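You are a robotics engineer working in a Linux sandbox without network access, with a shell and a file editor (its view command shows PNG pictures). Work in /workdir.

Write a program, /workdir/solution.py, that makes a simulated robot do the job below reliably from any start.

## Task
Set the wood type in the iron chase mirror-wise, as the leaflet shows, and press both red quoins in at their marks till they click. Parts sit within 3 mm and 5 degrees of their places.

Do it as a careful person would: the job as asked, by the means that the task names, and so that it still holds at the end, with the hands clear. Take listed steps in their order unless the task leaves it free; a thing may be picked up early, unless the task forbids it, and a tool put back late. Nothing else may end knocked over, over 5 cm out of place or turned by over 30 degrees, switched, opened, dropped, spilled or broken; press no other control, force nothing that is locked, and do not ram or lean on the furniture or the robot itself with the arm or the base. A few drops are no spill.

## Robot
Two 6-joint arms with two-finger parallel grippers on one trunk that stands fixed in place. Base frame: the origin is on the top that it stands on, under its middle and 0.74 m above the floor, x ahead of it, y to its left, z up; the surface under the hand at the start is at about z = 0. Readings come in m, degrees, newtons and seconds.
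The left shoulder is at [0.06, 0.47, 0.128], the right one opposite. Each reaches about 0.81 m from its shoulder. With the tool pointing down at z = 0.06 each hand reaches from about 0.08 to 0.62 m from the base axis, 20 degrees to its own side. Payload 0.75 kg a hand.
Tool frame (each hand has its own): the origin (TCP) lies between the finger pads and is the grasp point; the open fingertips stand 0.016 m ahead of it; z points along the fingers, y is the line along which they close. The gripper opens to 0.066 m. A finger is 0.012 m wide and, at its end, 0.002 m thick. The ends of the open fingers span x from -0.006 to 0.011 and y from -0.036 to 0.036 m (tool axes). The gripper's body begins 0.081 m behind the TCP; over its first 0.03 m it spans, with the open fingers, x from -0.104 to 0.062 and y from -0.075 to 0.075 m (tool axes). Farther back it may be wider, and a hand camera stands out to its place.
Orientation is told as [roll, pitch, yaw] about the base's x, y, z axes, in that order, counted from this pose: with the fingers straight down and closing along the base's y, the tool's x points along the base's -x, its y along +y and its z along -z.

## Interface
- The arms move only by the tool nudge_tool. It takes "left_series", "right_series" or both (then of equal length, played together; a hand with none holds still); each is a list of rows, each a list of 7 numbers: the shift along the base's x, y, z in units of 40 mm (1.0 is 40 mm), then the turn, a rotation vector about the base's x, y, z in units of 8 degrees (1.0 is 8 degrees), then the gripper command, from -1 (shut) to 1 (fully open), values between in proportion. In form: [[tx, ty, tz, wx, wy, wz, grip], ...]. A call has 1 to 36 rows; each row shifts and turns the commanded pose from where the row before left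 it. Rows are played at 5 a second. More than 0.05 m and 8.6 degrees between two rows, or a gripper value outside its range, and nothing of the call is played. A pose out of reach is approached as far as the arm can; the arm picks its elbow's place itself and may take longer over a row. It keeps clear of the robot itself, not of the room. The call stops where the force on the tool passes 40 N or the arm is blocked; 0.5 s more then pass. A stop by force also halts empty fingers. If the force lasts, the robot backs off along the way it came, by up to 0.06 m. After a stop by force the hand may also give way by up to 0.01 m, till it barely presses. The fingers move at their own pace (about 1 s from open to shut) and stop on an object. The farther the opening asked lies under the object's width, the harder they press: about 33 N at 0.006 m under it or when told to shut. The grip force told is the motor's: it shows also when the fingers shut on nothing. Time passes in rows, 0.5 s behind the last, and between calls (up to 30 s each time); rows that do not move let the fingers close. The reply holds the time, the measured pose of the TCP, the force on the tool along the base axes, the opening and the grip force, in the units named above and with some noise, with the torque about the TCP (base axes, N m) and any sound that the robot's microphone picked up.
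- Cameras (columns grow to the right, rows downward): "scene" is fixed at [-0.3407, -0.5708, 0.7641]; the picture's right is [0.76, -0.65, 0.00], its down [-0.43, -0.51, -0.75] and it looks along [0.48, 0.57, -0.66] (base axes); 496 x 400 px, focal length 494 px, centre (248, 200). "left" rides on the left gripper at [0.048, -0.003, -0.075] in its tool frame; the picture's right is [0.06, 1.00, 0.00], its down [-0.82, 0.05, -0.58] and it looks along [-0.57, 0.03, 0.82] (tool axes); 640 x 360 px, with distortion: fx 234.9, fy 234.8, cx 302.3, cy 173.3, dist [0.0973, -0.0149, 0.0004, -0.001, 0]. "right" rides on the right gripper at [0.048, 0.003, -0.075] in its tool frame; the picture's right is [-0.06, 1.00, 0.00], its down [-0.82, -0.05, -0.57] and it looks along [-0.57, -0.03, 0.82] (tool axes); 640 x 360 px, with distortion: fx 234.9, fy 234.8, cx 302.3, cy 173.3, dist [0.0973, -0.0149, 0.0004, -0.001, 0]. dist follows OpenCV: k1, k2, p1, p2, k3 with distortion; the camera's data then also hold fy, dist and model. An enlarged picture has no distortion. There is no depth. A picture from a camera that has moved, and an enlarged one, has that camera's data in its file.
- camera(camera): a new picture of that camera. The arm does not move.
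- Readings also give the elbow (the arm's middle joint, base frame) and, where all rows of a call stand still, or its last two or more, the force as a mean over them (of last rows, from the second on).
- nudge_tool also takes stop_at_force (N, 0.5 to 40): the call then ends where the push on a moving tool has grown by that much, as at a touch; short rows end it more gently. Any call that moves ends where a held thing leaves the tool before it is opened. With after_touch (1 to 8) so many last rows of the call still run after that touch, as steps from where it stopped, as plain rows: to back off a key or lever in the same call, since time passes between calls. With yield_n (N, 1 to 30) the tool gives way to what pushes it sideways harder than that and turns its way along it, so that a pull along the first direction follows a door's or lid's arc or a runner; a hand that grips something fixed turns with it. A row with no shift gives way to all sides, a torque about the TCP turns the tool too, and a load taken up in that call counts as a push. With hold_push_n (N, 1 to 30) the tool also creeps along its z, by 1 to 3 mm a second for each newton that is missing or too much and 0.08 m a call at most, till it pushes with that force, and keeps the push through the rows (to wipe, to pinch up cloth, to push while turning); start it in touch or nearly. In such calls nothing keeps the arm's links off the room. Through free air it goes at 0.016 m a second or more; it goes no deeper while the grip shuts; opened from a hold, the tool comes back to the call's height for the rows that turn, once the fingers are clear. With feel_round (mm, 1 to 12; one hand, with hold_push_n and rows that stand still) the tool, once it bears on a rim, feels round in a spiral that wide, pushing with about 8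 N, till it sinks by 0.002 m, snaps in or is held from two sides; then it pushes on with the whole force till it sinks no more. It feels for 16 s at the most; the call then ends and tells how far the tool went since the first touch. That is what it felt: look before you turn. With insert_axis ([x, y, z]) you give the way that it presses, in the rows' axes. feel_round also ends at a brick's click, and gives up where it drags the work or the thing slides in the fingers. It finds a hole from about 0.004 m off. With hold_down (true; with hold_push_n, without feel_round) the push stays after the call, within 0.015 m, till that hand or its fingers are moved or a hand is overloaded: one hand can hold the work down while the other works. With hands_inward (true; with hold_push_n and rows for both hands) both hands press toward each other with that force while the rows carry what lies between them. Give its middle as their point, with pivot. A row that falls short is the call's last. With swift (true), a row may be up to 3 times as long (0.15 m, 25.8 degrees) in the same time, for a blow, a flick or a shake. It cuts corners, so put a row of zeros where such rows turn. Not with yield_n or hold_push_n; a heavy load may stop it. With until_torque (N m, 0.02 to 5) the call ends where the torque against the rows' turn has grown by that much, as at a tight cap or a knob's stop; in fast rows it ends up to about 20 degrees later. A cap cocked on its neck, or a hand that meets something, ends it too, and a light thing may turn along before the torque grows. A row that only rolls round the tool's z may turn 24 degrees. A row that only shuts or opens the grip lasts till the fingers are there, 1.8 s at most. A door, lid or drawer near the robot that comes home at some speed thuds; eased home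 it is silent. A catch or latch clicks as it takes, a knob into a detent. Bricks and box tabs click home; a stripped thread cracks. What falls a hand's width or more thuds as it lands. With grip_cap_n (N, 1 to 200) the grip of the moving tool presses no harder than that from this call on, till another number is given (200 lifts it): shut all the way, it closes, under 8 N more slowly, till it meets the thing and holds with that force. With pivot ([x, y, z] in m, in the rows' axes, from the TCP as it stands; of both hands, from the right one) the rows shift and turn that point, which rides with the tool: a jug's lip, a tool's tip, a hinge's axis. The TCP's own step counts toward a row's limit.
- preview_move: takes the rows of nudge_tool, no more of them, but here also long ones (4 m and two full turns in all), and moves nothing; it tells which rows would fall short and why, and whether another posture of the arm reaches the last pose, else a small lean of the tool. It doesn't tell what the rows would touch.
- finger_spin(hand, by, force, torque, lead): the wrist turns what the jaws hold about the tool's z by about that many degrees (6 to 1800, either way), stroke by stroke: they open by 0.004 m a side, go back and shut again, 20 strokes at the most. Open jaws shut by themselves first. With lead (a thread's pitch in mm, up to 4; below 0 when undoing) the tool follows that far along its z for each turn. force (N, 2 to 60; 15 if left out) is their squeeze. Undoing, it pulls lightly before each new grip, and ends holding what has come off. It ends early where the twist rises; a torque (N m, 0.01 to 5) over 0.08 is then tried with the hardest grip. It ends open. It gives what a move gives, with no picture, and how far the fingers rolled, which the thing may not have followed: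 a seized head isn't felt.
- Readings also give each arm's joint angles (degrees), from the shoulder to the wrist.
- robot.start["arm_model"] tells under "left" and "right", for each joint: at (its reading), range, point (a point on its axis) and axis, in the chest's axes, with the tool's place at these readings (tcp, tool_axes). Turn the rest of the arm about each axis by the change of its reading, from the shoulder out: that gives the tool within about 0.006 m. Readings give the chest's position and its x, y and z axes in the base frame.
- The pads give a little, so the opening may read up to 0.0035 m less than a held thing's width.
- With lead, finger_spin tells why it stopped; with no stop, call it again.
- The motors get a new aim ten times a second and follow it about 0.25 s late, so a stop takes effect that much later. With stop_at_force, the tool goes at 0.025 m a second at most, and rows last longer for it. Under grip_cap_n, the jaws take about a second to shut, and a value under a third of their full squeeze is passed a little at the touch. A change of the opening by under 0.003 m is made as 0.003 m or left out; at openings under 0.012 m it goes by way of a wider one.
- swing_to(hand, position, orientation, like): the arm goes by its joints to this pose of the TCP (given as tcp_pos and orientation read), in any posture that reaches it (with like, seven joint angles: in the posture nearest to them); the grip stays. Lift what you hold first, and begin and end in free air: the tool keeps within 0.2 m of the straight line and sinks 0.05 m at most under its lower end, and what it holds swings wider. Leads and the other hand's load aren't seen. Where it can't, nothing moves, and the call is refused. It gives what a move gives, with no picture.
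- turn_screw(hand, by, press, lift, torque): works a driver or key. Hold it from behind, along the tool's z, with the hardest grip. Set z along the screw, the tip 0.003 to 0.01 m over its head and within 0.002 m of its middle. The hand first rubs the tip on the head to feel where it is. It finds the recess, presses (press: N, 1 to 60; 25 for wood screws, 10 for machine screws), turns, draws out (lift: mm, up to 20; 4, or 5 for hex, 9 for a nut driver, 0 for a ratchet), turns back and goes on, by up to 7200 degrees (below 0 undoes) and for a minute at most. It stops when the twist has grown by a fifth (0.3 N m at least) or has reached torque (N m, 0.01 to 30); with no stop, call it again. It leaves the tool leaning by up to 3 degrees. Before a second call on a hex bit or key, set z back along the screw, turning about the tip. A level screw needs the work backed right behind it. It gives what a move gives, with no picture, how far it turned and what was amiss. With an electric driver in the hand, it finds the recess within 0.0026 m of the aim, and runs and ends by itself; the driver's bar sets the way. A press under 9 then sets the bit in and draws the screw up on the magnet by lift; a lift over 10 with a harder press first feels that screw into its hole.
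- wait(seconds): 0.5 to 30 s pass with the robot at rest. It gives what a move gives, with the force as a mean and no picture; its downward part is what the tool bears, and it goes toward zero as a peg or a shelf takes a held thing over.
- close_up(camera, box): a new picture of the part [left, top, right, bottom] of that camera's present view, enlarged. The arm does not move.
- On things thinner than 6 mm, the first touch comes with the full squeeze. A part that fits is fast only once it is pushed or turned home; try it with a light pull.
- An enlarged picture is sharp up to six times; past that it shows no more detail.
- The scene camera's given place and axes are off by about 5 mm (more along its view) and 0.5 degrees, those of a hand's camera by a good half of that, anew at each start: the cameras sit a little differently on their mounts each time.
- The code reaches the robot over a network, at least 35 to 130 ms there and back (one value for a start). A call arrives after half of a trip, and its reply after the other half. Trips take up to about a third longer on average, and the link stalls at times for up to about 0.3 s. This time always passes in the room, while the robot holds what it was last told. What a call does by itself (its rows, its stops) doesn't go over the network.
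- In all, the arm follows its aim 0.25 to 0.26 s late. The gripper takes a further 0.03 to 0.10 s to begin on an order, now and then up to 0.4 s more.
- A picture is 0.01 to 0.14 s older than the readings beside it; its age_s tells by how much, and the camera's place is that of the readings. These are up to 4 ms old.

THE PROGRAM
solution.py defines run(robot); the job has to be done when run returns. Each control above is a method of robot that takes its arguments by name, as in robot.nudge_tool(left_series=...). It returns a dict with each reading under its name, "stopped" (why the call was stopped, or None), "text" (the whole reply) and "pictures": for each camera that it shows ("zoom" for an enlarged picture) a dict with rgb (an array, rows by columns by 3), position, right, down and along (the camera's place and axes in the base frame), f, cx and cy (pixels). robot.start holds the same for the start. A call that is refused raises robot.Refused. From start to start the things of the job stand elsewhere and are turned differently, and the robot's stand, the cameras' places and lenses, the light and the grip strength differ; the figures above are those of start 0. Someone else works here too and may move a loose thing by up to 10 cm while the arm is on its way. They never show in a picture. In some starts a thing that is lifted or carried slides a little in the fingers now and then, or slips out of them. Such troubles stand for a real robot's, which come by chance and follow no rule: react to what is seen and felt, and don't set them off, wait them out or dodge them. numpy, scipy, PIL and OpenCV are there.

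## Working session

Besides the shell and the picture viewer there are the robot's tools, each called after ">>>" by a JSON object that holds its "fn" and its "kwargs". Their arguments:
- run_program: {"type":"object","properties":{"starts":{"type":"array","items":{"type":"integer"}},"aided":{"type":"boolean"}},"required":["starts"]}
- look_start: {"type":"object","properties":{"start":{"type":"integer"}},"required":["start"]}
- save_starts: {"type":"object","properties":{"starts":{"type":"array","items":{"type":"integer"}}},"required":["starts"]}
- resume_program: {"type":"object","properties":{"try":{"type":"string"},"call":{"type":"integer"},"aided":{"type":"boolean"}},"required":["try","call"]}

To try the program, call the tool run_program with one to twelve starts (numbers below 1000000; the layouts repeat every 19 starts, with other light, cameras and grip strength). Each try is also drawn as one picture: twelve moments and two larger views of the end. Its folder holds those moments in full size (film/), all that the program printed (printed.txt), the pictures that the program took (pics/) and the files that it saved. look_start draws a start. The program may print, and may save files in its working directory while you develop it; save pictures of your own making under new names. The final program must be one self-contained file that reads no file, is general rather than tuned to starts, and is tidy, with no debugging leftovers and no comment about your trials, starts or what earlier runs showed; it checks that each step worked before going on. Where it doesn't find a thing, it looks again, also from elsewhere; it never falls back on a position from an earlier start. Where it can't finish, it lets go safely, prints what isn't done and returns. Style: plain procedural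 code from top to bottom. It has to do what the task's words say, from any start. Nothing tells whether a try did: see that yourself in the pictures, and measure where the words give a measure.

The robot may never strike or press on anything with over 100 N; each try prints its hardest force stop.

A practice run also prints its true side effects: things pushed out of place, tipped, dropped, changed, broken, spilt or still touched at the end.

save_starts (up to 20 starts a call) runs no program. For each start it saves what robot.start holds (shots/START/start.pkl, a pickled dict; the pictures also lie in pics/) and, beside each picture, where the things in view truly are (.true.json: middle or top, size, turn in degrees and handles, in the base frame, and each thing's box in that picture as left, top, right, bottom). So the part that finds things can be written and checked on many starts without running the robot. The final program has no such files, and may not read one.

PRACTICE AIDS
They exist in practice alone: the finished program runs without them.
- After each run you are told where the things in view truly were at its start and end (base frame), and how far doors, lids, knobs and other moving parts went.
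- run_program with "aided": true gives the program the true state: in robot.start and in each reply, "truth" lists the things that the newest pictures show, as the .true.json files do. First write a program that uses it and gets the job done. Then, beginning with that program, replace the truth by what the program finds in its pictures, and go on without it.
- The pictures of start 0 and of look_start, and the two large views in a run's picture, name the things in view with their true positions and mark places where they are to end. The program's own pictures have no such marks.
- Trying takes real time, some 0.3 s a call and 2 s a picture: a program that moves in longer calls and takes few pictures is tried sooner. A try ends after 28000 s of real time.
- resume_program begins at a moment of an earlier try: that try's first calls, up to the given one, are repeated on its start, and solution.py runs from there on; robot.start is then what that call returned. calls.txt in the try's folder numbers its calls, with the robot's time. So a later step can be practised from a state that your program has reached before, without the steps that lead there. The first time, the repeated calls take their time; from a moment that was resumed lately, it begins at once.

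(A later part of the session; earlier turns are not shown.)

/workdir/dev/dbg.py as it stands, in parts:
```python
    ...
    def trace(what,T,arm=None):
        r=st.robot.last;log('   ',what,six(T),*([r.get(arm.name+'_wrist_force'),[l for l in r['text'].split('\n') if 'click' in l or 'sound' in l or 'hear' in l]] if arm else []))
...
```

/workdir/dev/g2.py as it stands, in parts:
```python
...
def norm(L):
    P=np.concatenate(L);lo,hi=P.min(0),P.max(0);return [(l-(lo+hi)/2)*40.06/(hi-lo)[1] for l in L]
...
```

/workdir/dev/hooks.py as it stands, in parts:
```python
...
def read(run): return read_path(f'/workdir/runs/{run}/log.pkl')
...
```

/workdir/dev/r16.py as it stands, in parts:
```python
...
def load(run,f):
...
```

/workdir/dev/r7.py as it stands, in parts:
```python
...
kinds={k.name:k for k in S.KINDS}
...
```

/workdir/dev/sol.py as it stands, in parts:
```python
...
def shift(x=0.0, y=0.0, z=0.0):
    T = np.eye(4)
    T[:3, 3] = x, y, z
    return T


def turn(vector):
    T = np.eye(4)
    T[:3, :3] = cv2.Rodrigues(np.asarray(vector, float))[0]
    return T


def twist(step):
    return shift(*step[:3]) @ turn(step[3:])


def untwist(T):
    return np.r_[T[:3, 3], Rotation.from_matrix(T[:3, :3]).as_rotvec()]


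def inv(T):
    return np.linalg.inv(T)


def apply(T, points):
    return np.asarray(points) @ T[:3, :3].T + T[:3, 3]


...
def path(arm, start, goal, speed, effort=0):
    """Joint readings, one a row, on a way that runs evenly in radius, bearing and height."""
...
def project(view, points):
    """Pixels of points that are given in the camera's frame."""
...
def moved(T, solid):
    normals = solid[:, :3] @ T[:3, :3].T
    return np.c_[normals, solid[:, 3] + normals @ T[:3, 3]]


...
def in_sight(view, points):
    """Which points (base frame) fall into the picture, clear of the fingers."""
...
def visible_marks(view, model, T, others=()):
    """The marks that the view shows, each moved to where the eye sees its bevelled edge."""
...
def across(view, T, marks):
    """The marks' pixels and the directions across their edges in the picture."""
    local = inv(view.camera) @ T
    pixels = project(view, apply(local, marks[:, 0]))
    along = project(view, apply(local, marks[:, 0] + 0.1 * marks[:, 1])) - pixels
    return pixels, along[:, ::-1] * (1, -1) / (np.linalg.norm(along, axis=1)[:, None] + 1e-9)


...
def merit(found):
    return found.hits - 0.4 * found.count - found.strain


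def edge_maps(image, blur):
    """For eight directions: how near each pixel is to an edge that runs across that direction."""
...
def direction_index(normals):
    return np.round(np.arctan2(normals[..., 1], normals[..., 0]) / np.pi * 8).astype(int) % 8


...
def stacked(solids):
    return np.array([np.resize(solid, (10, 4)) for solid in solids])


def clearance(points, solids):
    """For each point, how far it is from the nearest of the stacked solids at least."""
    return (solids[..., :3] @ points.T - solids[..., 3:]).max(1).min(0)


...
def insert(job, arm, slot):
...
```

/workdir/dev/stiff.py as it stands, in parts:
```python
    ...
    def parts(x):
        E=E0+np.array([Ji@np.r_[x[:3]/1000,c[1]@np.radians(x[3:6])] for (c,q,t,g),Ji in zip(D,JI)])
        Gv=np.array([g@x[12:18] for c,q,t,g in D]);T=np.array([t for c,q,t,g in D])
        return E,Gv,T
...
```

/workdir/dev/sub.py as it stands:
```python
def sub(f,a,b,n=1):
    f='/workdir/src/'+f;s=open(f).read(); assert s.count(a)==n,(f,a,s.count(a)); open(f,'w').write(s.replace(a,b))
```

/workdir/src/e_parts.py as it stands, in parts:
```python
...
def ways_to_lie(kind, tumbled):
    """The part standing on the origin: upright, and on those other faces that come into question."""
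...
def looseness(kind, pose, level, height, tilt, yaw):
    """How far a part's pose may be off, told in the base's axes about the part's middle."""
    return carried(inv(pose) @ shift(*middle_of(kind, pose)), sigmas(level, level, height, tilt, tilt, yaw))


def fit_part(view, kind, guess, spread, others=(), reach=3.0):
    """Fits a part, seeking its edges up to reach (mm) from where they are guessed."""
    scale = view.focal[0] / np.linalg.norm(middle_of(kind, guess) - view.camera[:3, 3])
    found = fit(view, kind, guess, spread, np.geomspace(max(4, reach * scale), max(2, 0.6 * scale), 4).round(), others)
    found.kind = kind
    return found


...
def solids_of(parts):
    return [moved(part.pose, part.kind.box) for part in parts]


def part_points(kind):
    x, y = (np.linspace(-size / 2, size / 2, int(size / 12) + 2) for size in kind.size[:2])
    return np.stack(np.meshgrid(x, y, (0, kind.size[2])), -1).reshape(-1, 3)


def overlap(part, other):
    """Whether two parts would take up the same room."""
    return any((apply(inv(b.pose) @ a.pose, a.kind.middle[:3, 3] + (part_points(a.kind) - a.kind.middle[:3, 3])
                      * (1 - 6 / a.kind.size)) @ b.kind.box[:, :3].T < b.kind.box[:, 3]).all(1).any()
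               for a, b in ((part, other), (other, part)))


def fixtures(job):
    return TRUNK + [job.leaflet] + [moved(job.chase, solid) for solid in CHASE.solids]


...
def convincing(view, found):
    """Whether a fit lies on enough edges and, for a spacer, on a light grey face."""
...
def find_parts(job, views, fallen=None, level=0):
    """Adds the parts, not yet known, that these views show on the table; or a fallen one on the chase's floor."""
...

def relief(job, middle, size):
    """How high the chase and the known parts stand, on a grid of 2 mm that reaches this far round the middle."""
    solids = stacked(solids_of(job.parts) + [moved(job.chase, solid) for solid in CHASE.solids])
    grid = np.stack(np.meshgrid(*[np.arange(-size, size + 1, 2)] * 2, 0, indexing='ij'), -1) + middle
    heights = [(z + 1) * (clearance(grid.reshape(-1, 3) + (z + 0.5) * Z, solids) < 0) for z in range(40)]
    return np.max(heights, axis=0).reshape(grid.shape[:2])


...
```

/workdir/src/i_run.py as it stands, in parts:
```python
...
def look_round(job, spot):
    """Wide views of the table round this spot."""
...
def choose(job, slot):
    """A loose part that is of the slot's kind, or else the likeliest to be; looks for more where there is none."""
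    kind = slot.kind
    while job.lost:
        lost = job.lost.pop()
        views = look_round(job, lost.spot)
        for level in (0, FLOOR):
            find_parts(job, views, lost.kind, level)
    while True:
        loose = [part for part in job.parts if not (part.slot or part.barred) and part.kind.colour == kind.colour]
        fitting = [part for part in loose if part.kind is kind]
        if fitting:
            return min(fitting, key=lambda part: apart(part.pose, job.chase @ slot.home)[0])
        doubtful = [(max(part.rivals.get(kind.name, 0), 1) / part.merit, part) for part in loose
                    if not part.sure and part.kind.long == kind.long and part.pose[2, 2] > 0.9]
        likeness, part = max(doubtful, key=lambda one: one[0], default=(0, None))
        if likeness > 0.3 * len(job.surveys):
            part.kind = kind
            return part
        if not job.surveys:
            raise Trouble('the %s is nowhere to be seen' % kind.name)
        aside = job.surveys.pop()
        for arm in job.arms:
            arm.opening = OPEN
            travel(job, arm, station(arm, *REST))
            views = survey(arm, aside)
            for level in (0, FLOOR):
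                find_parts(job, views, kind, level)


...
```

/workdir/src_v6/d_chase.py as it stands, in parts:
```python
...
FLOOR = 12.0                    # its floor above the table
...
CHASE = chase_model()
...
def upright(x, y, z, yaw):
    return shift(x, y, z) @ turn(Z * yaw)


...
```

```bash
cd /workdir; cat src/a_head.py src/b_arm.py; sed -n 1,40p src/d_chase.py
```

```text
"""Sets the wood type in the chase and locks it with the two quoins.

Lengths are in mm, angles in radians, poses are 4 x 4 matrices in the base frame.
The hand's frame lies between the fingertips: x toward its camera, y along the jaws, z up the fingers.
A part's frame lies in the middle of its foot: y along the side that is gripped, z up.
The chase's frame lies in the middle of its floor: x toward the far wall, y to the left.
"""
import re
from types import SimpleNamespace as Record

import cv2
import numpy as np
from scipy.spatial.transform import Rotation

DEG = np.pi / 180
X, Y, Z = np.eye(3)


class Trouble(Exception):
    """A step did not work."""


# ---------------------------------------------------------------- poses

def shift(x=0.0, y=0.0, z=0.0):
    T = np.eye(4)
    T[:3, 3] = x, y, z
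    return T


def turn(vector):
    T = np.eye(4)
    T[:3, :3] = cv2.Rodrigues(np.asarray(vector, float))[0]
    return T


def twist(step):
    return shift(*step[:3]) @ turn(step[3:])


def untwist(T):
    return np.r_[T[:3, 3], Rotation.from_matrix(T[:3, :3]).as_rotvec()]


def inv(T):
    return np.linalg.inv(T)


def apply(T, points):
    return np.asarray(points) @ T[:3, :3].T + T[:3, 3]


def heading(T):
    """The turn of a pose about the vertical."""
    return np.arctan2(-T[0, 1], T[1, 1])


def tilt_of(T):
    return np.arccos(np.clip(T[2, 2], -1, 1))


def apart(A, B):
    """The distance and the angle between two poses."""
    step = untwist(inv(A) @ B)
    return np.linalg.norm(step[:3]), np.linalg.norm(step[3:])


def sigmas(x, y, z, roll, pitch, yaw):
    """How far a pose may be off, given in mm and degrees, as columns of twists."""
    return np.diag([x, y, z, roll * DEG, pitch * DEG, yaw * DEG])


def carried(T, spread):
    """The twists of one frame as those of another, in which it has the pose T."""
    spin = T[:3, :3] @ spread[3:]
    return np.r_[T[:3, :3] @ spread[:3] + np.cross(T[:3, 3], spin.T).T, spin]


# ---------------------------------------------------------------- the arms

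LINKS = ((0, 0, 0), (0, 0, 0), (59.55, 0, 300), (0, 0, 300), (0, 0, 0), (0, 0, 0))
AXES = (Z, Y, Y, Z, Y, Z)
PALM = 199.8                                            # from the wrist to the TCP
TIPS = shift(3.67, 0, 16.35) @ turn(np.pi * X)          # the hand's frame in the tool's
LOWEST = np.array([-172, -100, 28, -172, 8, -172]) * DEG
HIGHEST = np.array([172, 67, 174, 172, 123, 172]) * DEG
STIFFNESS = np.array([150, 265, 227, 78, 140, 10.4]) * 1000       # N mm a radian
OPEN = 66.0

# What keeps a joint off its aim, as first guesses that every move improves: an error in the
# tracked aim (6), friction (6), sag of shoulder and elbow, shoulder friction that grows with load.
LAG = np.r_[np.zeros(6), 0.16, 0.5, 0.38, 0.12, 0.18, 0.17, 0.183, 0.115, 0.088]
LAG_DOUBT = np.r_[8, 8, 8, 1.5, 1.5, 1.5, 0.05, 0.2, 0.1, 0.04, 0.05, 0.05, 0.02, 0.03, 0.02] ** 2
AIM_LOST = np.r_[LAG_DOUBT[:6], np.zeros(9)]
LAG_DRIFT = np.r_[0.15, 0.15, 0.2, 0.02, 0.02, 0.02, np.zeros(9)] ** 2
AIM_NOISE = np.r_[0.55, 0.55, 0.55, 0.14, 0.14, 0.14] ** 2


def joint_frames(arm, q):
    frames = [shift(*arm.shoulder)]
    for link, axis, angle in zip(LINKS, AXES, q):
        frames.append(frames[-1] @ shift(*link) @ turn(axis * angle))
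    return frames[1:]


def tool_at(arm, q):
    return joint_frames(arm, q)[-1] @ shift(z=PALM)


def jacobian(arm, q):
    frames = joint_frames(arm, q)
    axes = np.array([T[:3, :3] @ axis for T, axis in zip(frames, AXES)])
    levers = apply(frames[-1], PALM * Z) - np.array([T[:3, 3] for T in frames])
    return np.r_[np.cross(axes, levers).T, axes.T]


def joints_for(arm, tool):
    """The joint angles that put the tool there, or as near as the arm reaches."""
    wrist = apply(tool, -PALM * Z) - arm.shoulder
    upper, fore = np.linalg.norm(LINKS[2]), np.linalg.norm(LINKS[3])
    kink = np.arctan2(LINKS[2][0], LINKS[2][2])
    bend = np.arccos(np.clip((wrist @ wrist - upper ** 2 - fore ** 2) / (2 * upper * fore), -1, 1))
    waist = np.arctan2(wrist[1], wrist[0])
    lean = (np.arctan2(np.hypot(*wrist[:2]), wrist[2]) - kink
            - np.arctan2(fore * np.sin(bend), upper + fore * np.cos(bend)))
    R = (turn(Z * waist) @ turn(Y * (lean + bend + kink))).T @ tool
    return np.array([waist, lean, bend + kink, np.arctan2(R[1, 2], R[0, 2]),
                     np.arccos(np.clip(R[2, 2], -1, 1)), np.arctan2(R[2, 1], -R[2, 0])])


def hand_at(arm, q):
    """Where the hand truly is when the joints read q."""
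    return tool_at(arm, q + arm.offset) @ TIPS


def joints_to(arm, hand):
    """What the joints read when the hand truly is there."""
    return joints_for(arm, hand @ inv(TIPS)) - arm.offset


def in_range(arm, q, margin=0):
    """Whether the joints keep this far from their ends, and the elbow within the room that it has to its side."""
    waist, lean = (q + arm.offset)[:2]
    elbow = arm.shoulder[1] + np.sin(waist) * (LINKS[2][0] * np.cos(lean) + LINKS[2][2] * np.sin(lean))
    return bool(np.all((q > LOWEST + margin) & (q < HIGHEST - margin)) and arm.side * elbow < arm.elbow_room)


def within_reach(arm, hand):
    return in_range(arm, joints_to(arm, hand))


def read_tool(arm, reply):
    T = shift(*np.array(reply[arm.name + '_tcp_pos']) * 1000)
    T[:3, :3] = Rotation.from_euler('xyz', reply[arm.name + '_orientation'], degrees=True).as_matrix()
    return T @ turn(np.pi * Y)


def take_readings(arm, reply):
    arm.q = joints_for(arm, read_tool(arm, reply))
    arm.hand = hand_at(arm, arm.q)
    arm.width = reply[arm.name + '_width'] * 1000


def new_arm(robot, name, side, sounds):
    arm = Record(robot=robot, name=name, side=side, shoulder=np.array([60, 470 * side, 128.0]),
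                 offset=np.zeros(6), lag=LAG.copy(), doubt=np.diag(LAG_DOUBT),
                 elbow_room=550, opening=OPEN, force=np.zeros(3), sounds=sounds, load=None)
    take_readings(arm, robot.start)
    arm.aim = read_tool(arm, robot.start)
    arm.told_mount = inv(arm.aim @ TIPS) @ told_camera(robot.start['pictures'][name])
    arm.mount = arm.told_mount
    return arm


def lag_terms(arm, q, way):
    """Degrees by which each joint rests off its aim, for each unit of the entries of LAG."""
    frames = joint_frames(arm, q)
    outward = frames[0][:3, 0]
    elbow, wrist = ((frames[k][:3, 3] - arm.shoulder) @ outward / 1000 for k in (2, 3))
    tilt = 0.67 * frames[5][:3, 2] @ outward
    load = 7.36 * elbow + 11.8 * wrist + tilt
    terms = np.zeros((6, len(LAG)))
    terms[:, :6] = np.linalg.inv(jacobian(arm, q)) @ sigmas(1, 1, 1, 1, 1, 1) / DEG
    terms[:, 6:12] = -np.diag(way)
    terms[1, 12], terms[2, 13], terms[1, 14] = load, 11.8 * (wrist - elbow) + tilt, -way[1] * abs(load)
    return terms


def learn_lag(arm, way):
    """After a move through free air: a Kalman step on the joints that were sliding."""
    sliding = np.abs(way) > 0.9
    terms = lag_terms(arm, arm.q, way)[sliding]
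    miss = (arm.q - joints_for(arm, arm.aim))[sliding] / DEG - terms @ arm.lag
    arm.doubt += np.diag(LAG_DRIFT)
    scatter = (terms @ arm.doubt @ terms.T + terms[:, :6] * AIM_NOISE @ terms[:, :6].T
               + 0.05 ** 2 * np.eye(len(miss)))
    if miss @ np.linalg.solve(scatter, miss) > 45:
        arm.doubt += np.diag(AIM_LOST) / 4
        return
    gain = arm.doubt @ terms.T @ np.linalg.inv(scatter)
    arm.lag += gain @ miss
    arm.doubt -= gain @ terms @ arm.doubt


def rows_for(arm, aims, longest=1):
    rows = []
    for before, aim in zip([arm.aim] + aims, aims):
        step = np.r_[(aim[:3, 3] - before[:3, 3]) / 40, untwist(aim @ inv(before))[3:] / (8 * DEG)]
        count = max(1, int(np.ceil(max(np.linalg.norm(step[:3]), np.linalg.norm(step[3:])) / longest)))
        rows += [[float(v) for v in (*step / count, 2 * arm.opening / OPEN - 1)]] * count
    return rows


def play(arm, aims):
    """Sends the tool's aim through these poses."""
    rows = rows_for(arm, aims)
    for first in range(0, len(rows), 36):
        try:
            reply = arm.robot.nudge_tool(**{arm.name + '_series': rows[first:first + 36]})
        except arm.robot.Refused as refusal:
            raise Trouble('a move of the %s arm was refused: %s' % (arm.name, refusal))
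        arm.aim = aims[-1]
        take_readings(arm, reply)
        arm.sounds += re.findall('snap|pop', str(reply.get('heard')))
        if reply['stopped'] or 'out of reach' in reply['text']:
            arm.aim, arm.force = read_tool(arm, reply), np.zeros(3)
            arm.doubt += np.diag(AIM_LOST)
            raise Trouble('the %s arm was stopped: %s' % (arm.name, reply['stopped'] or 'out of reach'))


def path(arm, start, goal, speed, effort=0):
    """Joint readings, one a row, on a way that runs evenly in radius, bearing and height."""
    first, last = joints_to(arm, start), joints_to(arm, goal)
    ends = np.array([T[:3, 3] - arm.shoulder for T in (start, goal)])
    polar = np.c_[np.hypot(ends[:, 0], ends[:, 1]), np.arctan2(ends[:, 1], ends[:, 0]), ends[:, 2]]
    length = max(np.linalg.norm(ends[1] - ends[0]), 220 * apart(start, goal)[1], 220 * abs(last[5] - first[5]))
    steps = []
    for t in np.linspace(0, 1, int(max(length / (0.2 * speed), min(effort, 5))) + 2)[1:]:
        radius, bearing, height = polar[0] + t * (polar[1] - polar[0])
        hand = hand_at(arm, first + t * (last - first))
        hand[:3, 3] = arm.shoulder + (radius * np.cos(bearing), radius * np.sin(bearing), height)
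        steps.append(joints_to(arm, hand))
    return steps


def give(arm, q, force):
    """How far the joints' aims must lie beyond q for the fingertips to press with this force."""
    lever = (tool_at(arm, q) @ TIPS - tool_at(arm, q))[:3, 3]
    return jacobian(arm, q).T @ np.r_[force, np.cross(lever, force)] / STIFFNESS


def move(arm, goal, speed=150, force=None):
    """Moves the hand there, leading each joint by its friction and sag.

    With a force (N, base axes), the hand is expected to touch something and presses on it so hard.
    """
    if not within_reach(arm, goal):
        raise Trouble('a place is out of the reach of the %s arm' % arm.name)
    touching = force is not None
    force = np.array(force if touching else (0, 0, 0), float)
    steps = [arm.q] + path(arm, arm.hand, goal, speed, np.linalg.norm(force - arm.force))
    steps = np.array([q + give(arm, q, f) for q, f in zip(steps, np.linspace(arm.force, force, len(steps)))])
    ways = np.tanh(np.diff(steps, axis=0) * min(len(steps) - 1, 4) / (0.08 * DEG))
    way = ways[-1]
    rows = [(steps[0], ways[0])] + list(zip(steps[1:], ways)) + [(steps[-1], way)] * 2
    aims = [tool_at(arm, q - lag_terms(arm, q, w) @ arm.lag * DEG) for q, w in rows]
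    eased = tool_at(arm, steps[-1] - lag_terms(arm, steps[-1], way * (1, 0, 0, 1, 1, 1)) @ arm.lag * DEG)
    arm.force = force
    play(arm, aims + [aims[-1] if touching else eased])
    if not touching:
        arm.aim = aims[-1]
        learn_lag(arm, way)
        arm.aim = shift(*eased[:3, 3] + arm.lag[:3]) @ turn(arm.lag[3:6] * DEG) @ shift(*-eased[:3, 3]) @ eased
        arm.lag[:6] = 0


def settle(arm, goal, within=1.2, speed=60):
    """Moves there through free air, and again while the readings lie too far off."""
    for _ in range(4):
        move(arm, goal, speed)
        distance, angle = apart(arm.hand, goal)
        if distance < within and angle < 0.45 * within * DEG:
            return
    if distance > 4:
        raise Trouble('something is in the way of the %s hand' % arm.name)


def ease_off(arm, weight):
    """Takes the aim back to the hand, which friction holds where it is, and leaves it this weight (N)."""
    arm.force = -weight * Z
    q = arm.q + give(arm, arm.q, arm.force)
    play(arm, [tool_at(arm, q - lag_terms(arm, q, np.zeros(6)) @ arm.lag * DEG)] * 3)


def set_jaws(arm, opening):
    arm.opening = min(opening, OPEN)
    play(arm, [arm.aim])


# ---------------------------------------------------------------- the chase

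FLOOR = 12.0                    # its floor above the table
DEPTH, BREADTH, WALL = 61.2, 86.45, 10.0        # half its inside, and the height of its walls
LUG_END, LUG_HEIGHT, MARK = -52.5, 6.7, 45.1


def chase_model():
    solids = [prism(outline, -1, WALL)[0] for outline in (
        rect(DEPTH, 77.5, -102.65, 102.65), rect(-77.5, -DEPTH - 1.6, -102.65, 102.65),
        rect(-77.5, 77.5, BREADTH, 102.65), rect(-77.5, 77.5, -102.65, -BREADTH))]
    inner = prism(rect(-DEPTH, DEPTH, -BREADTH, BREADTH), 0, WALL)[1]
    inner[:, :, 2] *= -1
    inner[0, 3, :2, 0] -= 1.6
    outer = prism(rect(-77.5, 77.5, -102.65, 102.65), 0, WALL)[1]
    for edges in (inner, outer):
        edges[1, :, 3] = edges[1, :, 2]
    plate, rim = prism(rect(-82.5, 82.5, -120, 120), -FLOOR, 0)
    solids.append(plate)
    edges = [*inner[:2], *outer[:2], *rim[:2]]
    for y in (-71.3, -18.8, 18.8, 71.3):
        lug, corners = prism(rect(-DEPTH, LUG_END, y - 3.8, y + 3.8), 0, LUG_HEIGHT)
        solids.append(lug)
        edges.append(corners[1, :3])
    for y in (-45.35, 45.35):
        edges.append(prism([(-74.1, y + 5.33), (-74.1, y - 5.33), (-64.5, y)], WALL - 1, WALL + 0.1)[1][0])
    return new_model(solids, marks_on(np.concatenate(edges), 3))


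CHASE = chase_model()
SURROUNDS = [prism(outline, 0, WALL)[0] for outline in (
    rect(DEPTH, 900, -900, 900), rect(-900, -DEPTH, -900, 900),
    rect(-900, 900, BREADTH, 900), rect(-900, 900, -900, -BREADTH))]
REST = (5, 280, 150)
# Bearing, radius, roll and lean of the views that cover the table; in none does an arm stand far out to its side.
STATIONS = ((6, 290, 45, -20), (6, 170, 45, 0), (24, 170, -45, 0), (24, 170, 0, -20), (54, 170, 0, -20),
            (96, 230, 90, -20), (78, 290, -90, 0), (84, 320, -90, 0), (72, 350, 0, 0), (54, 380, -90, 0),
            (48, 470, -90, 0), (42, 470, -90, 0), (42, 470, 45, 0), (42, 470, 90, 0), (24, 380, 0, 0),
            (6, 380, 45, 0), (12, 320, 0, 0), (-6, 410, -90, -20))
```

```bash
cd /workdir; cp -r src src_v7; python3 - <<'EOF'
import sys; sys.path.insert(0,'dev')
from sub import sub
s=open('src/e_parts.py').read()
i=s.index("\n\n\n\ndef relief")
s=s[:i]+'''


# ---------------------------------------------------------------- finding a part that lies on other things

def relief(job, middle, size):
    """How high the chase and the known parts stand, on a grid of 2 mm that reaches this far round the middle."""
    solids = stacked(solids_of(job.parts) + [moved(job.chase, solid) for solid in CHASE.solids])
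    grid = np.stack(np.meshgrid(*[np.arange(-size, size + 1, 2)] * 2, 0, indexing='ij'), -1) + middle
    heights = [(z + 1) * (clearance(grid.reshape(-1, 3) + (z + 0.5) * Z, solids) < 0) for z in range(40)]
    return np.max(heights, axis=0).reshape(grid.shape[:2])


def perches(kind, rest, yaw, spots, heights):
    """How a part, lying on this face and turned so, would rest on each spot of a relief, maybe aslant."""
    half = np.ptp(apply(rest, kind.corners), axis=0)[:2] / 2
    feet = np.stack(np.meshgrid(*[np.linspace(-h, h, int(h / 3) + 2) for h in half], 0), -1).reshape(-1, 3)
    cells = np.round((spots[:, None] + apply(turn(Z * yaw), feet))[..., :2] / 2).astype(int) + len(heights) // 2
    below, slants = heights[cells[..., 0], cells[..., 1]].astype(np.float32), np.zeros((len(spots), 3))
    for k in np.argsort(-half):
        slopes = np.linspace(-1, 1, 15) * min(0.7, 21 / half[k])
        slope = slopes[(below[:, None] - np.float32(slopes[:, None] * feet[:, k])).max(2).argmin(1)]
        below -= slope[:, None] * feet[:, k]
        slants += np.arcsin(slope)[:, None] * np.cross(turn(Z * yaw)[:3, k], Z)
    moves = np.tile(np.eye(4), (len(spots), 1, 1))
    moves[:, :3, :3], moves[:, :3, 3] = Rotation.from_rotvec(slants).as_matrix(), spots + below.max(1)[:, None] * Z
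    return moves @ turn(Z * yaw) @ rest


def likely_perches(job, views, kind, spot, reach=48):
    """The resting poses round a spot whose edges the views show best."""
    middle = spot * (1, 1, 0)
    heights = relief(job, middle, 2 * int((reach + np.linalg.norm(kind.size) / 2) / 2 + 2))
    spots = np.stack(np.meshgrid(*[np.arange(-reach, reach + 1, 3)] * 2, 0), -1).reshape(-1, 3)
    maps = [np.pad(np.where(view.covered, 0, edge_maps(view.rgb, 2.5) - 0.4), ((0, 0), (1, 1), (1, 1)))
            for view in views]
    sparse = Record(**{**vars(kind), 'marks': kind.marks[::len(kind.marks) // 130]})
    guesses = []
    for rest in ways_to_lie(kind, True):
        for yaw in np.arange(0, np.pi if kind.long else 2 * np.pi, 6 / kind.size.max()):
            poses = shift(*middle) @ perches(kind, rest, yaw, spots, heights)
            scores, usual = np.zeros(len(spots)), upright(*middle + FLOOR * Z, yaw) @ rest
            for view, edges in zip(views, maps):
                marks = visible_marks(view, sparse, usual)
                local = inv(view.camera) @ poses
                pixels = project(view, marks[:, 0] @ local[:, :3, :3].transpose(0, 2, 1) + local[:, None, :3, 3]) + 1.5
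                u, v = pixels.clip(0, np.array(edges.shape[:0:-1]) - 1).astype(int).transpose(2, 0, 1)
                scores += edges[direction_index(across(view, usual, marks)[1]), v, u].sum(1)
            guesses.append((scores.max(), poses[scores.argmax()]))
    return [pose for _, pose in sorted(guesses, key=lambda guess: -guess[0])[:15]]


def coloured(view, found):
    """Whether the picture is as warm in colour within a fit as the part is."""
    kind, image = found.kind, np.log(view.rgb + 8.0)
    core = apply(found.pose @ kind.middle, (part_points(kind) - kind.middle[:3, 3]) * 0.7)
    u, v = project(view, apply(inv(view.camera), core[in_sight(view, core)])).astype(int).T
    warm = (image[v, u] - np.median(image, axis=(0, 1))) @ (1, 0, -1) > 0.26
    return (warm != (kind.colour == 'grey')).sum() > 0.7 * len(warm)


def find_perched(job, views, kind, spot):
    """Adds a part that has fallen near this spot, if the views agree on it; it may lean or lie on other things."""
    others, best = solids_of(job.parts) + fixtures(job), Record(merit=0)
    for pose in likely_perches(job, views, kind, spot):
        for loose in (2.5, 1.5, 0.7):
            fits = [fit_part(view, kind, pose, looseness(kind, pose, 1, 1, 1.5, 1.5) * loose, others) for view in views]
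            pose = pose @ twist(np.average([untwist(inv(pose) @ found.pose) for found in fits], axis=0,
                                           weights=[max(merit(found), 1) for found in fits]))
        part = Record(kind=kind, pose=pose, sure=True, barred=False, slot=None, merit=sum(map(merit, fits)))
        share = sum(found.hits for found in fits) / (sum(found.count for found in fits) + 1)
        witnesses = sum(convincing(view, found) and coloured(view, found) for view, found in zip(views, fits))
        trace('perch %.0f %.2f %d' % (part.merit, share, witnesses), pose)
        if (part.merit > best.merit and share > 0.62 and witnesses > 1
                and not any(overlap(part, other) for other in job.parts)):
            best = part
    if best.merit:
        job.parts.append(best)


'''
open('src/e_parts.py','w').write(s)
sub('i_run.py','''        views = look_round(job, lost.spot)
        for level in (0, FLOOR):
            find_parts(job, views, lost.kind, level)
    while True:''','''        views, count = look_round(job, lost.spot), len(job.parts)
        if views and clearance(lost.spot[None] * (1, 1, 0), stacked([moved(job.chase, CHASE.solids[4])]))[0] < 30:
            find_perched(job, views, lost.kind, lost.spot)
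        for level in (0, FLOOR):
            find_parts(job, views, lost.kind, level)
    while True:''')
EOF
grep -n "def upright" -A4 src/*.py; tail -c 200 src/d_chase.py | cat -A | tail -5; dev/build.sh dev/t11.py; python3 dev/r16.py 039_start4054 "letter P" quoin "thick reglet" "wide spacer" "letter E"
```

```text
src/d_chase.py:42:def upright(x, y, z, yaw):
src/d_chase.py-43-    return shift(x, y, z) @ turn(Z * yaw)
src/d_chase.py-44-
src/d_chase.py-45-
src/d_chase.py-46-def station(arm, bearing, radius, height, roll=0):
--
src/f_plan.py:161:def uprightness(kind, pose):
src/f_plan.py-162-    """The part's pose, told in that one of its like-looking ways which stands most upright."""
src/f_plan.py-163-    return max((pose @ half for half in kind.turns), key=lambda T: round(T[2, 2], 3))
src/f_plan.py-164-
src/f_plan.py-165-
            views.append(look(arm))$
    move(arm, station(arm, *REST))$
    return views$
$
$
0525.pkl letter P 6 [310. -37.  60.] 15s none [('perch 623 0.75 0', [309, -47, 36, 1, 0, -88])] ['620 0.75 0', '618 0.75 0', '611 0.75 0', '362 0.74 1', '362 0.74 1', '359 0.74 1', '326 0.73 1', '319 0.59 0']
0525.pkl quoin 6 [310. -37.  60.] 12s none [('perch 167 0.60 0', [268, -24, 56, -125, -125, -13])] ['162 0.59 0', '146 0.52 0', '145 0.52 0', '137 0.53 0', '136 0.51 0', '136 0.51 0', '133 0.52 0', '124 0.50 1']
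0525.pkl thick reglet 6 [310. -37.  60.] 17s none [('perch 476 0.67 0', [350, 1, 26, -3, -3, 90])] ['340 0.59 0', '276 0.55 0', '268 0.52 0', '264 0.52 0', '227 0.52 0', '69 0.45 1', '47 0.44 0', '28 0.42 0']
0525.pkl wide spacer 6 [310. -37.  60.] 10s none [('perch 311 0.84 1', [309, -46, 41, 3, 2, -88])] ['311 0.84 1', '304 0.83 1', '301 0.83 1', '251 0.77 1', '245 0.76 1', '138 0.66 0', '137 0.65 0', '133 0.65 0']
0525.pkl letter E 6 [310. -37.  60.] 14s none [('perch 153 0.58 0', [308, -49, 60, -124, -129, -5])] ['149 0.57 0', '109 0.49 1', '103 0.54 0', '99 0.52 1', '92 0.51 0', '81 0.51 1', '81 0.53 0', '76 0.48 0']
```

```bash
cd /workdir; cat > dev/r17.py <<'EOF'
import sys;sys.path.insert(0,'/workdir/dev')
from r16 import *
run=sys.argv[1];f=sorted(glob.glob(f'/workdir/runs/{run}/drop_*.pkl'))[0]
job,views=load(run,f);kinds={k.name:k for k in S.KINDS};ims=[]
for name,pose in (('letter P',S.upright(309,-47,36,-88*S.DEG)),('thick reglet',S.upright(350,1,26,90*S.DEG))):
  kind=kinds[name]
  for v in views:
    image=np.log(v.rgb+8.0)
    core=S.apply(pose@kind.middle,(S.part_points(kind)-kind.middle[:3,3])*0.7)
    u,w=S.project(v,S.apply(S.inv(v.camera),core[S.in_sight(v,core)])).astype(int).T
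    warm=(image[w,u]-np.median(image,axis=(0,1)))@(1,0,-1)
    print(name,len(u),np.percentile(warm,[10,30,50,70,90]).round(2) if len(u) else '')
    if name=='letter P':
        uv=S.project(v,S.apply(S.inv(v.camera),pose[None,:3,3]))[0].astype(int)
        im=cv2.copyMakeBorder(v.rgb,80,80,80,80,0)[uv[1]:uv[1]+160,uv[0]:uv[0]+160];ims.append(cv2.resize(im,(400,400)))
cv2.imwrite('/workdir/view/a.png',np.vstack([np.hstack(ims[:3]),np.hstack(ims[3:])])[...,::-1])
EOF
python3 dev/r17.py 039_start4054
```

```text
letter P 40 [-0.05 -0.01  0.14  0.36  0.54]
letter P 40 [-0.04  0.    0.04  0.41  0.47]
letter P 40 [-0.06 -0.05 -0.04  0.29  0.33]
letter P 40 [0.02 0.08 0.32 0.52 1.  ]
letter P 16 [-0.04 -0.02 -0.01  0.03  0.2 ]Traceback (most recent call last):
  File "/workdir/dev/r17.py", line 15, in <module>
    im=cv2.copyMakeBorder(v.rgb,80,80,80,80,0)[uv[1]:uv[1]+160,uv[0]:uv[0]+160];ims.append(cv2.resize(im,(400,400)))
                                                                                           ~~~~~~~~~~^^^^^^^^^^^^^^
cv2.error: OpenCV(4.12.0) /io/opencv/modules/imgproc/src/resize.cpp:4208: error: (-215:Assertion failed) !ssize.empty() in function 'resize'
```

View /workdir/view/a.png

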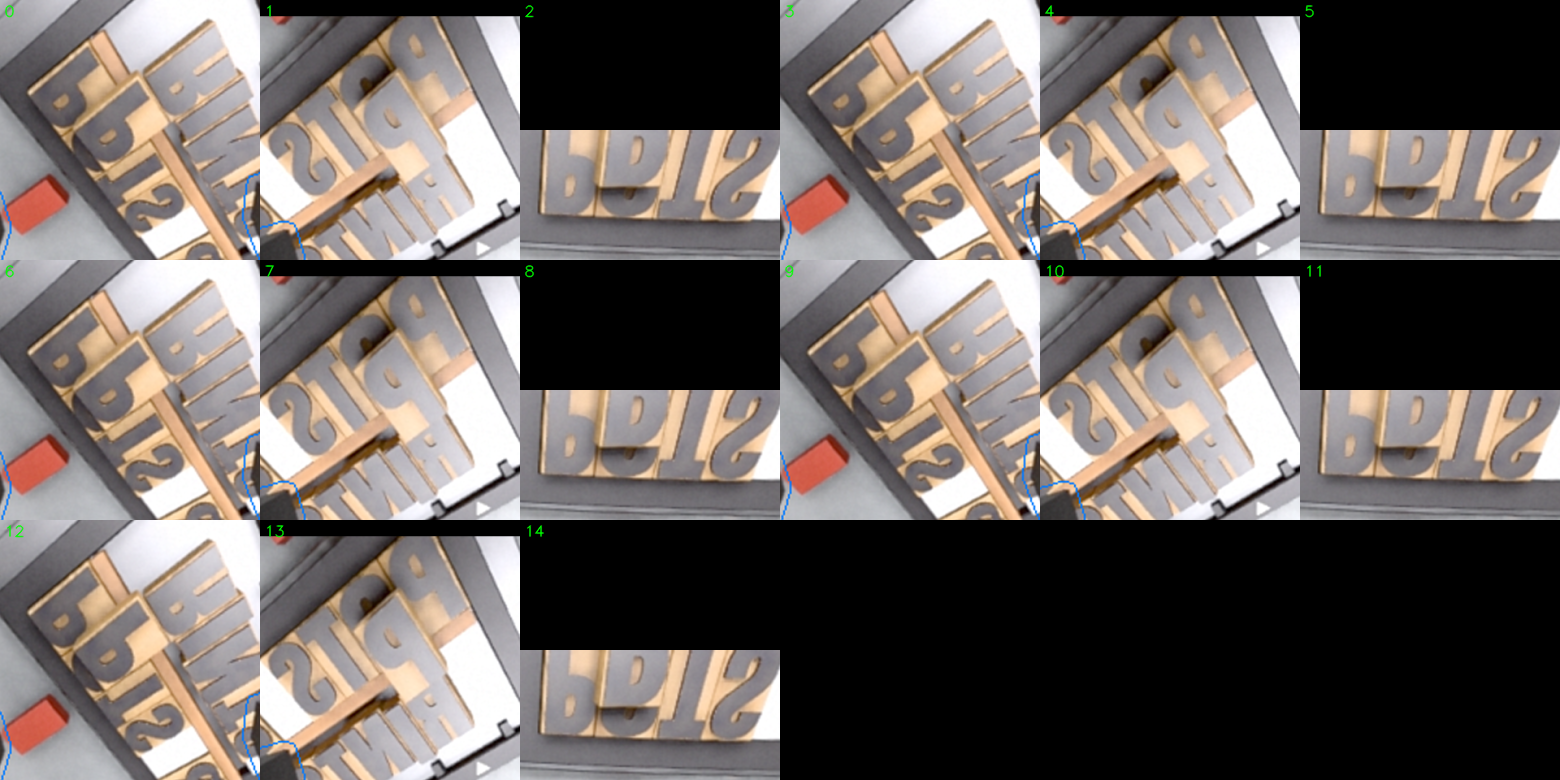

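```bash
cd /workdir; python3 - <<'EOF'
import sys; sys.path.insert(0,'dev')
from sub import sub
sub('e_parts.py','''    """Whether the picture is as warm in colour within a fit as the part is."""''','''    """Whether the picture shows some warm colour within a fit; for a spacer, whether it shows none."""''')
sub('e_parts.py','''    return (warm != (kind.colour == 'grey')).sum() > 0.7 * len(warm)''','''    return (warm.sum() > 0.2 * len(warm)) != (kind.colour == 'grey')''')
sub('i_run.py','''        views, count = look_round(job, lost.spot), len(job.parts)
''','''        views = look_round(job, lost.spot)
''')
EOF
dev/build.sh dev/t11.py; python3 dev/r16.py 039_start4054 "letter P" "thick reglet" "wide spacer" "letter R"; sed -n 40,170p src/d_chase.py
```

```text
0525.pkl letter P 6 [310. -37.  60.] 15s FOUND [('perch 623 0.75 5', [309, -47, 36, 1, 0, -88])] ['620 0.75 5', '618 0.75 5', '611 0.75 5', '362 0.74 4', '362 0.74 4', '359 0.74 4', '326 0.73 5', '319 0.59 3']
0525.pkl thick reglet 6 [310. -37.  60.] 17s none [('perch 476 0.67 0', [350, 1, 26, -3, -3, 90])] ['340 0.59 0', '276 0.55 0', '268 0.52 0', '264 0.52 0', '227 0.52 1', '69 0.45 1', '47 0.44 0', '28 0.42 0']
0525.pkl wide spacer 6 [310. -37.  60.] 10s none [('perch 311 0.84 1', [309, -46, 41, 3, 2, -88])] ['311 0.84 1', '304 0.83 1', '301 0.83 1', '251 0.77 1', '245 0.76 1', '138 0.66 0', '137 0.65 0', '133 0.65 0']
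0525.pkl letter R 6 [310. -37.  60.] 14s FOUND [('perch 394 0.62 3', [309, -46, 34, 2, 0, -87])] ['376 0.61 3', '376 0.60 3', '324 0.70 5', '318 0.70 4', '318 0.70 4', '277 0.66 4', '268 0.55 2', '223 0.53 1']


def upright(x, y, z, yaw):
    return shift(x, y, z) @ turn(Z * yaw)


def station(arm, bearing, radius, height, roll=0):
    """A hand pose in the arm's own terms: degrees toward the middle, distance, height, degrees of roll."""
    angle = -arm.side * bearing * DEG
    return upright(arm.shoulder[0] + radius * np.cos(angle), arm.shoulder[1] + radius * np.sin(angle),
                   height, angle + np.pi + arm.side * roll * DEG)


def calibrate_camera(arm):
    """Finds how the camera sits on the hand, from the outline of the fingers."""
    for bearing in (5, 25, 45):
        move(arm, station(arm, bearing, 280, 150))
        view = look(arm)
        view.covered[:] = False
        edges = [((start + Y * arm.width / 2) * (1, side, 1), (end + Y * arm.width / 2) * (1, side, 1), Z, X)
                 for side in (1, -1) for start, end in FINGER_EDGES]
        fingers = new_model([], marks_on(edges, 0.7))
        found = search(view, fingers, view.hand, carried(arm.mount, sigmas(2.5, 2.5, 3, 0.6, 0.6, 0.6)))
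        if found.share > 0.8:
            arm.mount = inv(found.pose) @ view.camera
            return
    raise Trouble('the %s camera does not show its fingers' % arm.name)


def spot_chase(view):
    """The likeliest pose of the chase in a wide view: a dark frame on a lighter table."""
    box, step = (120, 480, -330, 330), 4
    image, seen = from_above(view, box, FLOOR + WALL, step)
    if seen.sum() < 2000:
        return 0, None
    dark = np.clip(1.4 - 2 * image.mean(2) / np.percentile(image[seen], 65), -0.5, 0.7) * seen
    x, y = np.meshgrid(*[np.arange(-42, 43) * step] * 2)
    best = (0, None)
    for yaw in np.arange(-28, 29, 4) * DEG:
        along, aside = x * np.cos(yaw) + y * np.sin(yaw), y * np.cos(yaw) - x * np.sin(yaw)
        outside = np.maximum(abs(along) - DEPTH, abs(aside) - BREADTH)
        frame = (abs(outside - 8) < 8) * 1.0 - (abs(outside - 44) < 8) * 0.7
        scores = cv2.filter2D(dark, -1, frame, borderType=cv2.BORDER_CONSTANT)
        row, column = np.unravel_index(scores.argmax(), scores.shape)
        if scores.max() > best[0]:
            best = scores.max(), upright(box[0] + column * step, box[2] + row * step, FLOOR, yaw)
    return best


def seek_chase(view, guess, doubt):
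    """Fits the chase in a view whose own pose may be off by doubt (mm)."""
    return search(view, CHASE, guess, carried(inv(guess) @ view.hand, sigmas(1, 1, 1, 0.25, 0.25, 0.25) * doubt))


def add_sighting(job, view, found):
    """Learns from a fit of the chase, if it is a good one."""
    if found.share < 0.5 or len(found.marks) < 250:
        return False
    if not job.sightings:
        job.chase = upright(*found.pose[:2, 3], FLOOR, heading(found.pose))
    job.sightings.append((view.arm, view.q, inv(view.hand) @ found.pose))
    solve_offsets(job)
    return True


def find_chase(job):
    spots = sorted(((*spot_chase(view), view) for view in job.views), key=lambda spot: -spot[0])
    fits = [(view, seek_chase(view, guess, 9)) for score, guess, view in spots[:8] if score > 0]
    if not fits or not add_sighting(job, *max(fits, key=lambda one: merit(one[1]))):
        raise Trouble('the chase is not to be seen')


def solve_offsets(job):
    """The errors of the joint readings and the chase's pose that best explain all sightings of it."""
    def misses(x):
        chase = upright(x[0], x[1], FLOOR, x[2] * DEG)
        result = []
        for arm, q, seen in job.sightings:
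            offset = x[3:9] if arm.side > 0 else x[9:]
            hand = tool_at(arm, q + offset * DEG) @ TIPS
            result.append(untwist(inv(hand) @ chase @ inv(seen)) / np.diag(sigmas(0.6, 0.6, 0.6, 0.2, 0.2, 0.2)))
        return np.array(result)

    x = np.r_[job.chase[:2, 3], heading(job.chase) / DEG, job.arms[0].offset / DEG, job.arms[1].offset / DEG]
    prior = np.diag(np.r_[0, 0, 0, np.full(12, 1 / 1.5 ** 2)])
    for trust in (1e4, 1e2, 12, 12):
        miss = misses(x)
        J = np.stack([(misses(x + 0.01 * unit) - miss).ravel() * 100 for unit in np.eye(len(x))], 1)
        weights = np.repeat(1 / (1 + (miss ** 2).sum(1) / trust), 6)
        x -= np.linalg.solve(J.T @ (J * weights[:, None]) + prior, J.T @ (weights * miss.ravel()) + prior @ x)
    job.chase = upright(x[0], x[1], FLOOR, x[2] * DEG)
    for arm, offset in zip(job.arms, (x[3:9], x[9:])):
        arm.offset = offset * DEG
        arm.hand = hand_at(arm, arm.q)
    for view in job.views:
        view.hand = hand_at(view.arm, view.q)
        view.camera = view.hand @ view.arm.mount


def calibrate_arm(job, arm, beside):
    """Looks at the chase from several sides to learn how the joint readings err."""
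    line = job.chase[:3, 3] - arm.shoulder
    distance, bearing = np.hypot(*line[:2]), -arm.side * np.arctan2(line[1], line[0]) / DEG
    count = 0
    for short, aside, height, roll in ((60, 0, 170, 0), (170, 8, 160, -25), (90, -8, 130, 45), (30, 3, 120, 110),
                                       (20, 0, 110, -100), (0, 0, 90, -25), (110, 0, 120, 10), (40, 5, 140, -50)):
        hand = station(arm, bearing + aside - beside, min(distance - short, 530), height, roll)
        line = hand[:3, 3] - job.chase[:3, 3]
        lean = np.cross(Z, line / np.linalg.norm(line)) * 0.6
        hand[:3, :3] = turn(lean)[:3, :3] @ hand[:3, :3]
        if within_reach(arm, hand):
            move(arm, hand)
            view = look(arm)
            count += add_sighting(job, view, seek_chase(view, job.chase, max(11 - 5 * count, 3)))
    move(arm, station(arm, *REST))
    if count < 3:
        raise Trouble('the %s camera does not make out the chase' % arm.name)


def survey(arm, aside):
    """Wide views that together show the arm's half of the table."""
    views = []
    for bearing, radius, roll, lean in STATIONS:
        hand = station(arm, bearing + aside, radius, 180, roll) @ turn(Y * lean * DEG)
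        if within_reach(arm, hand):
            move(arm, hand, 200)
            views.append(look(arm))
    move(arm, station(arm, *REST))
    return views
```

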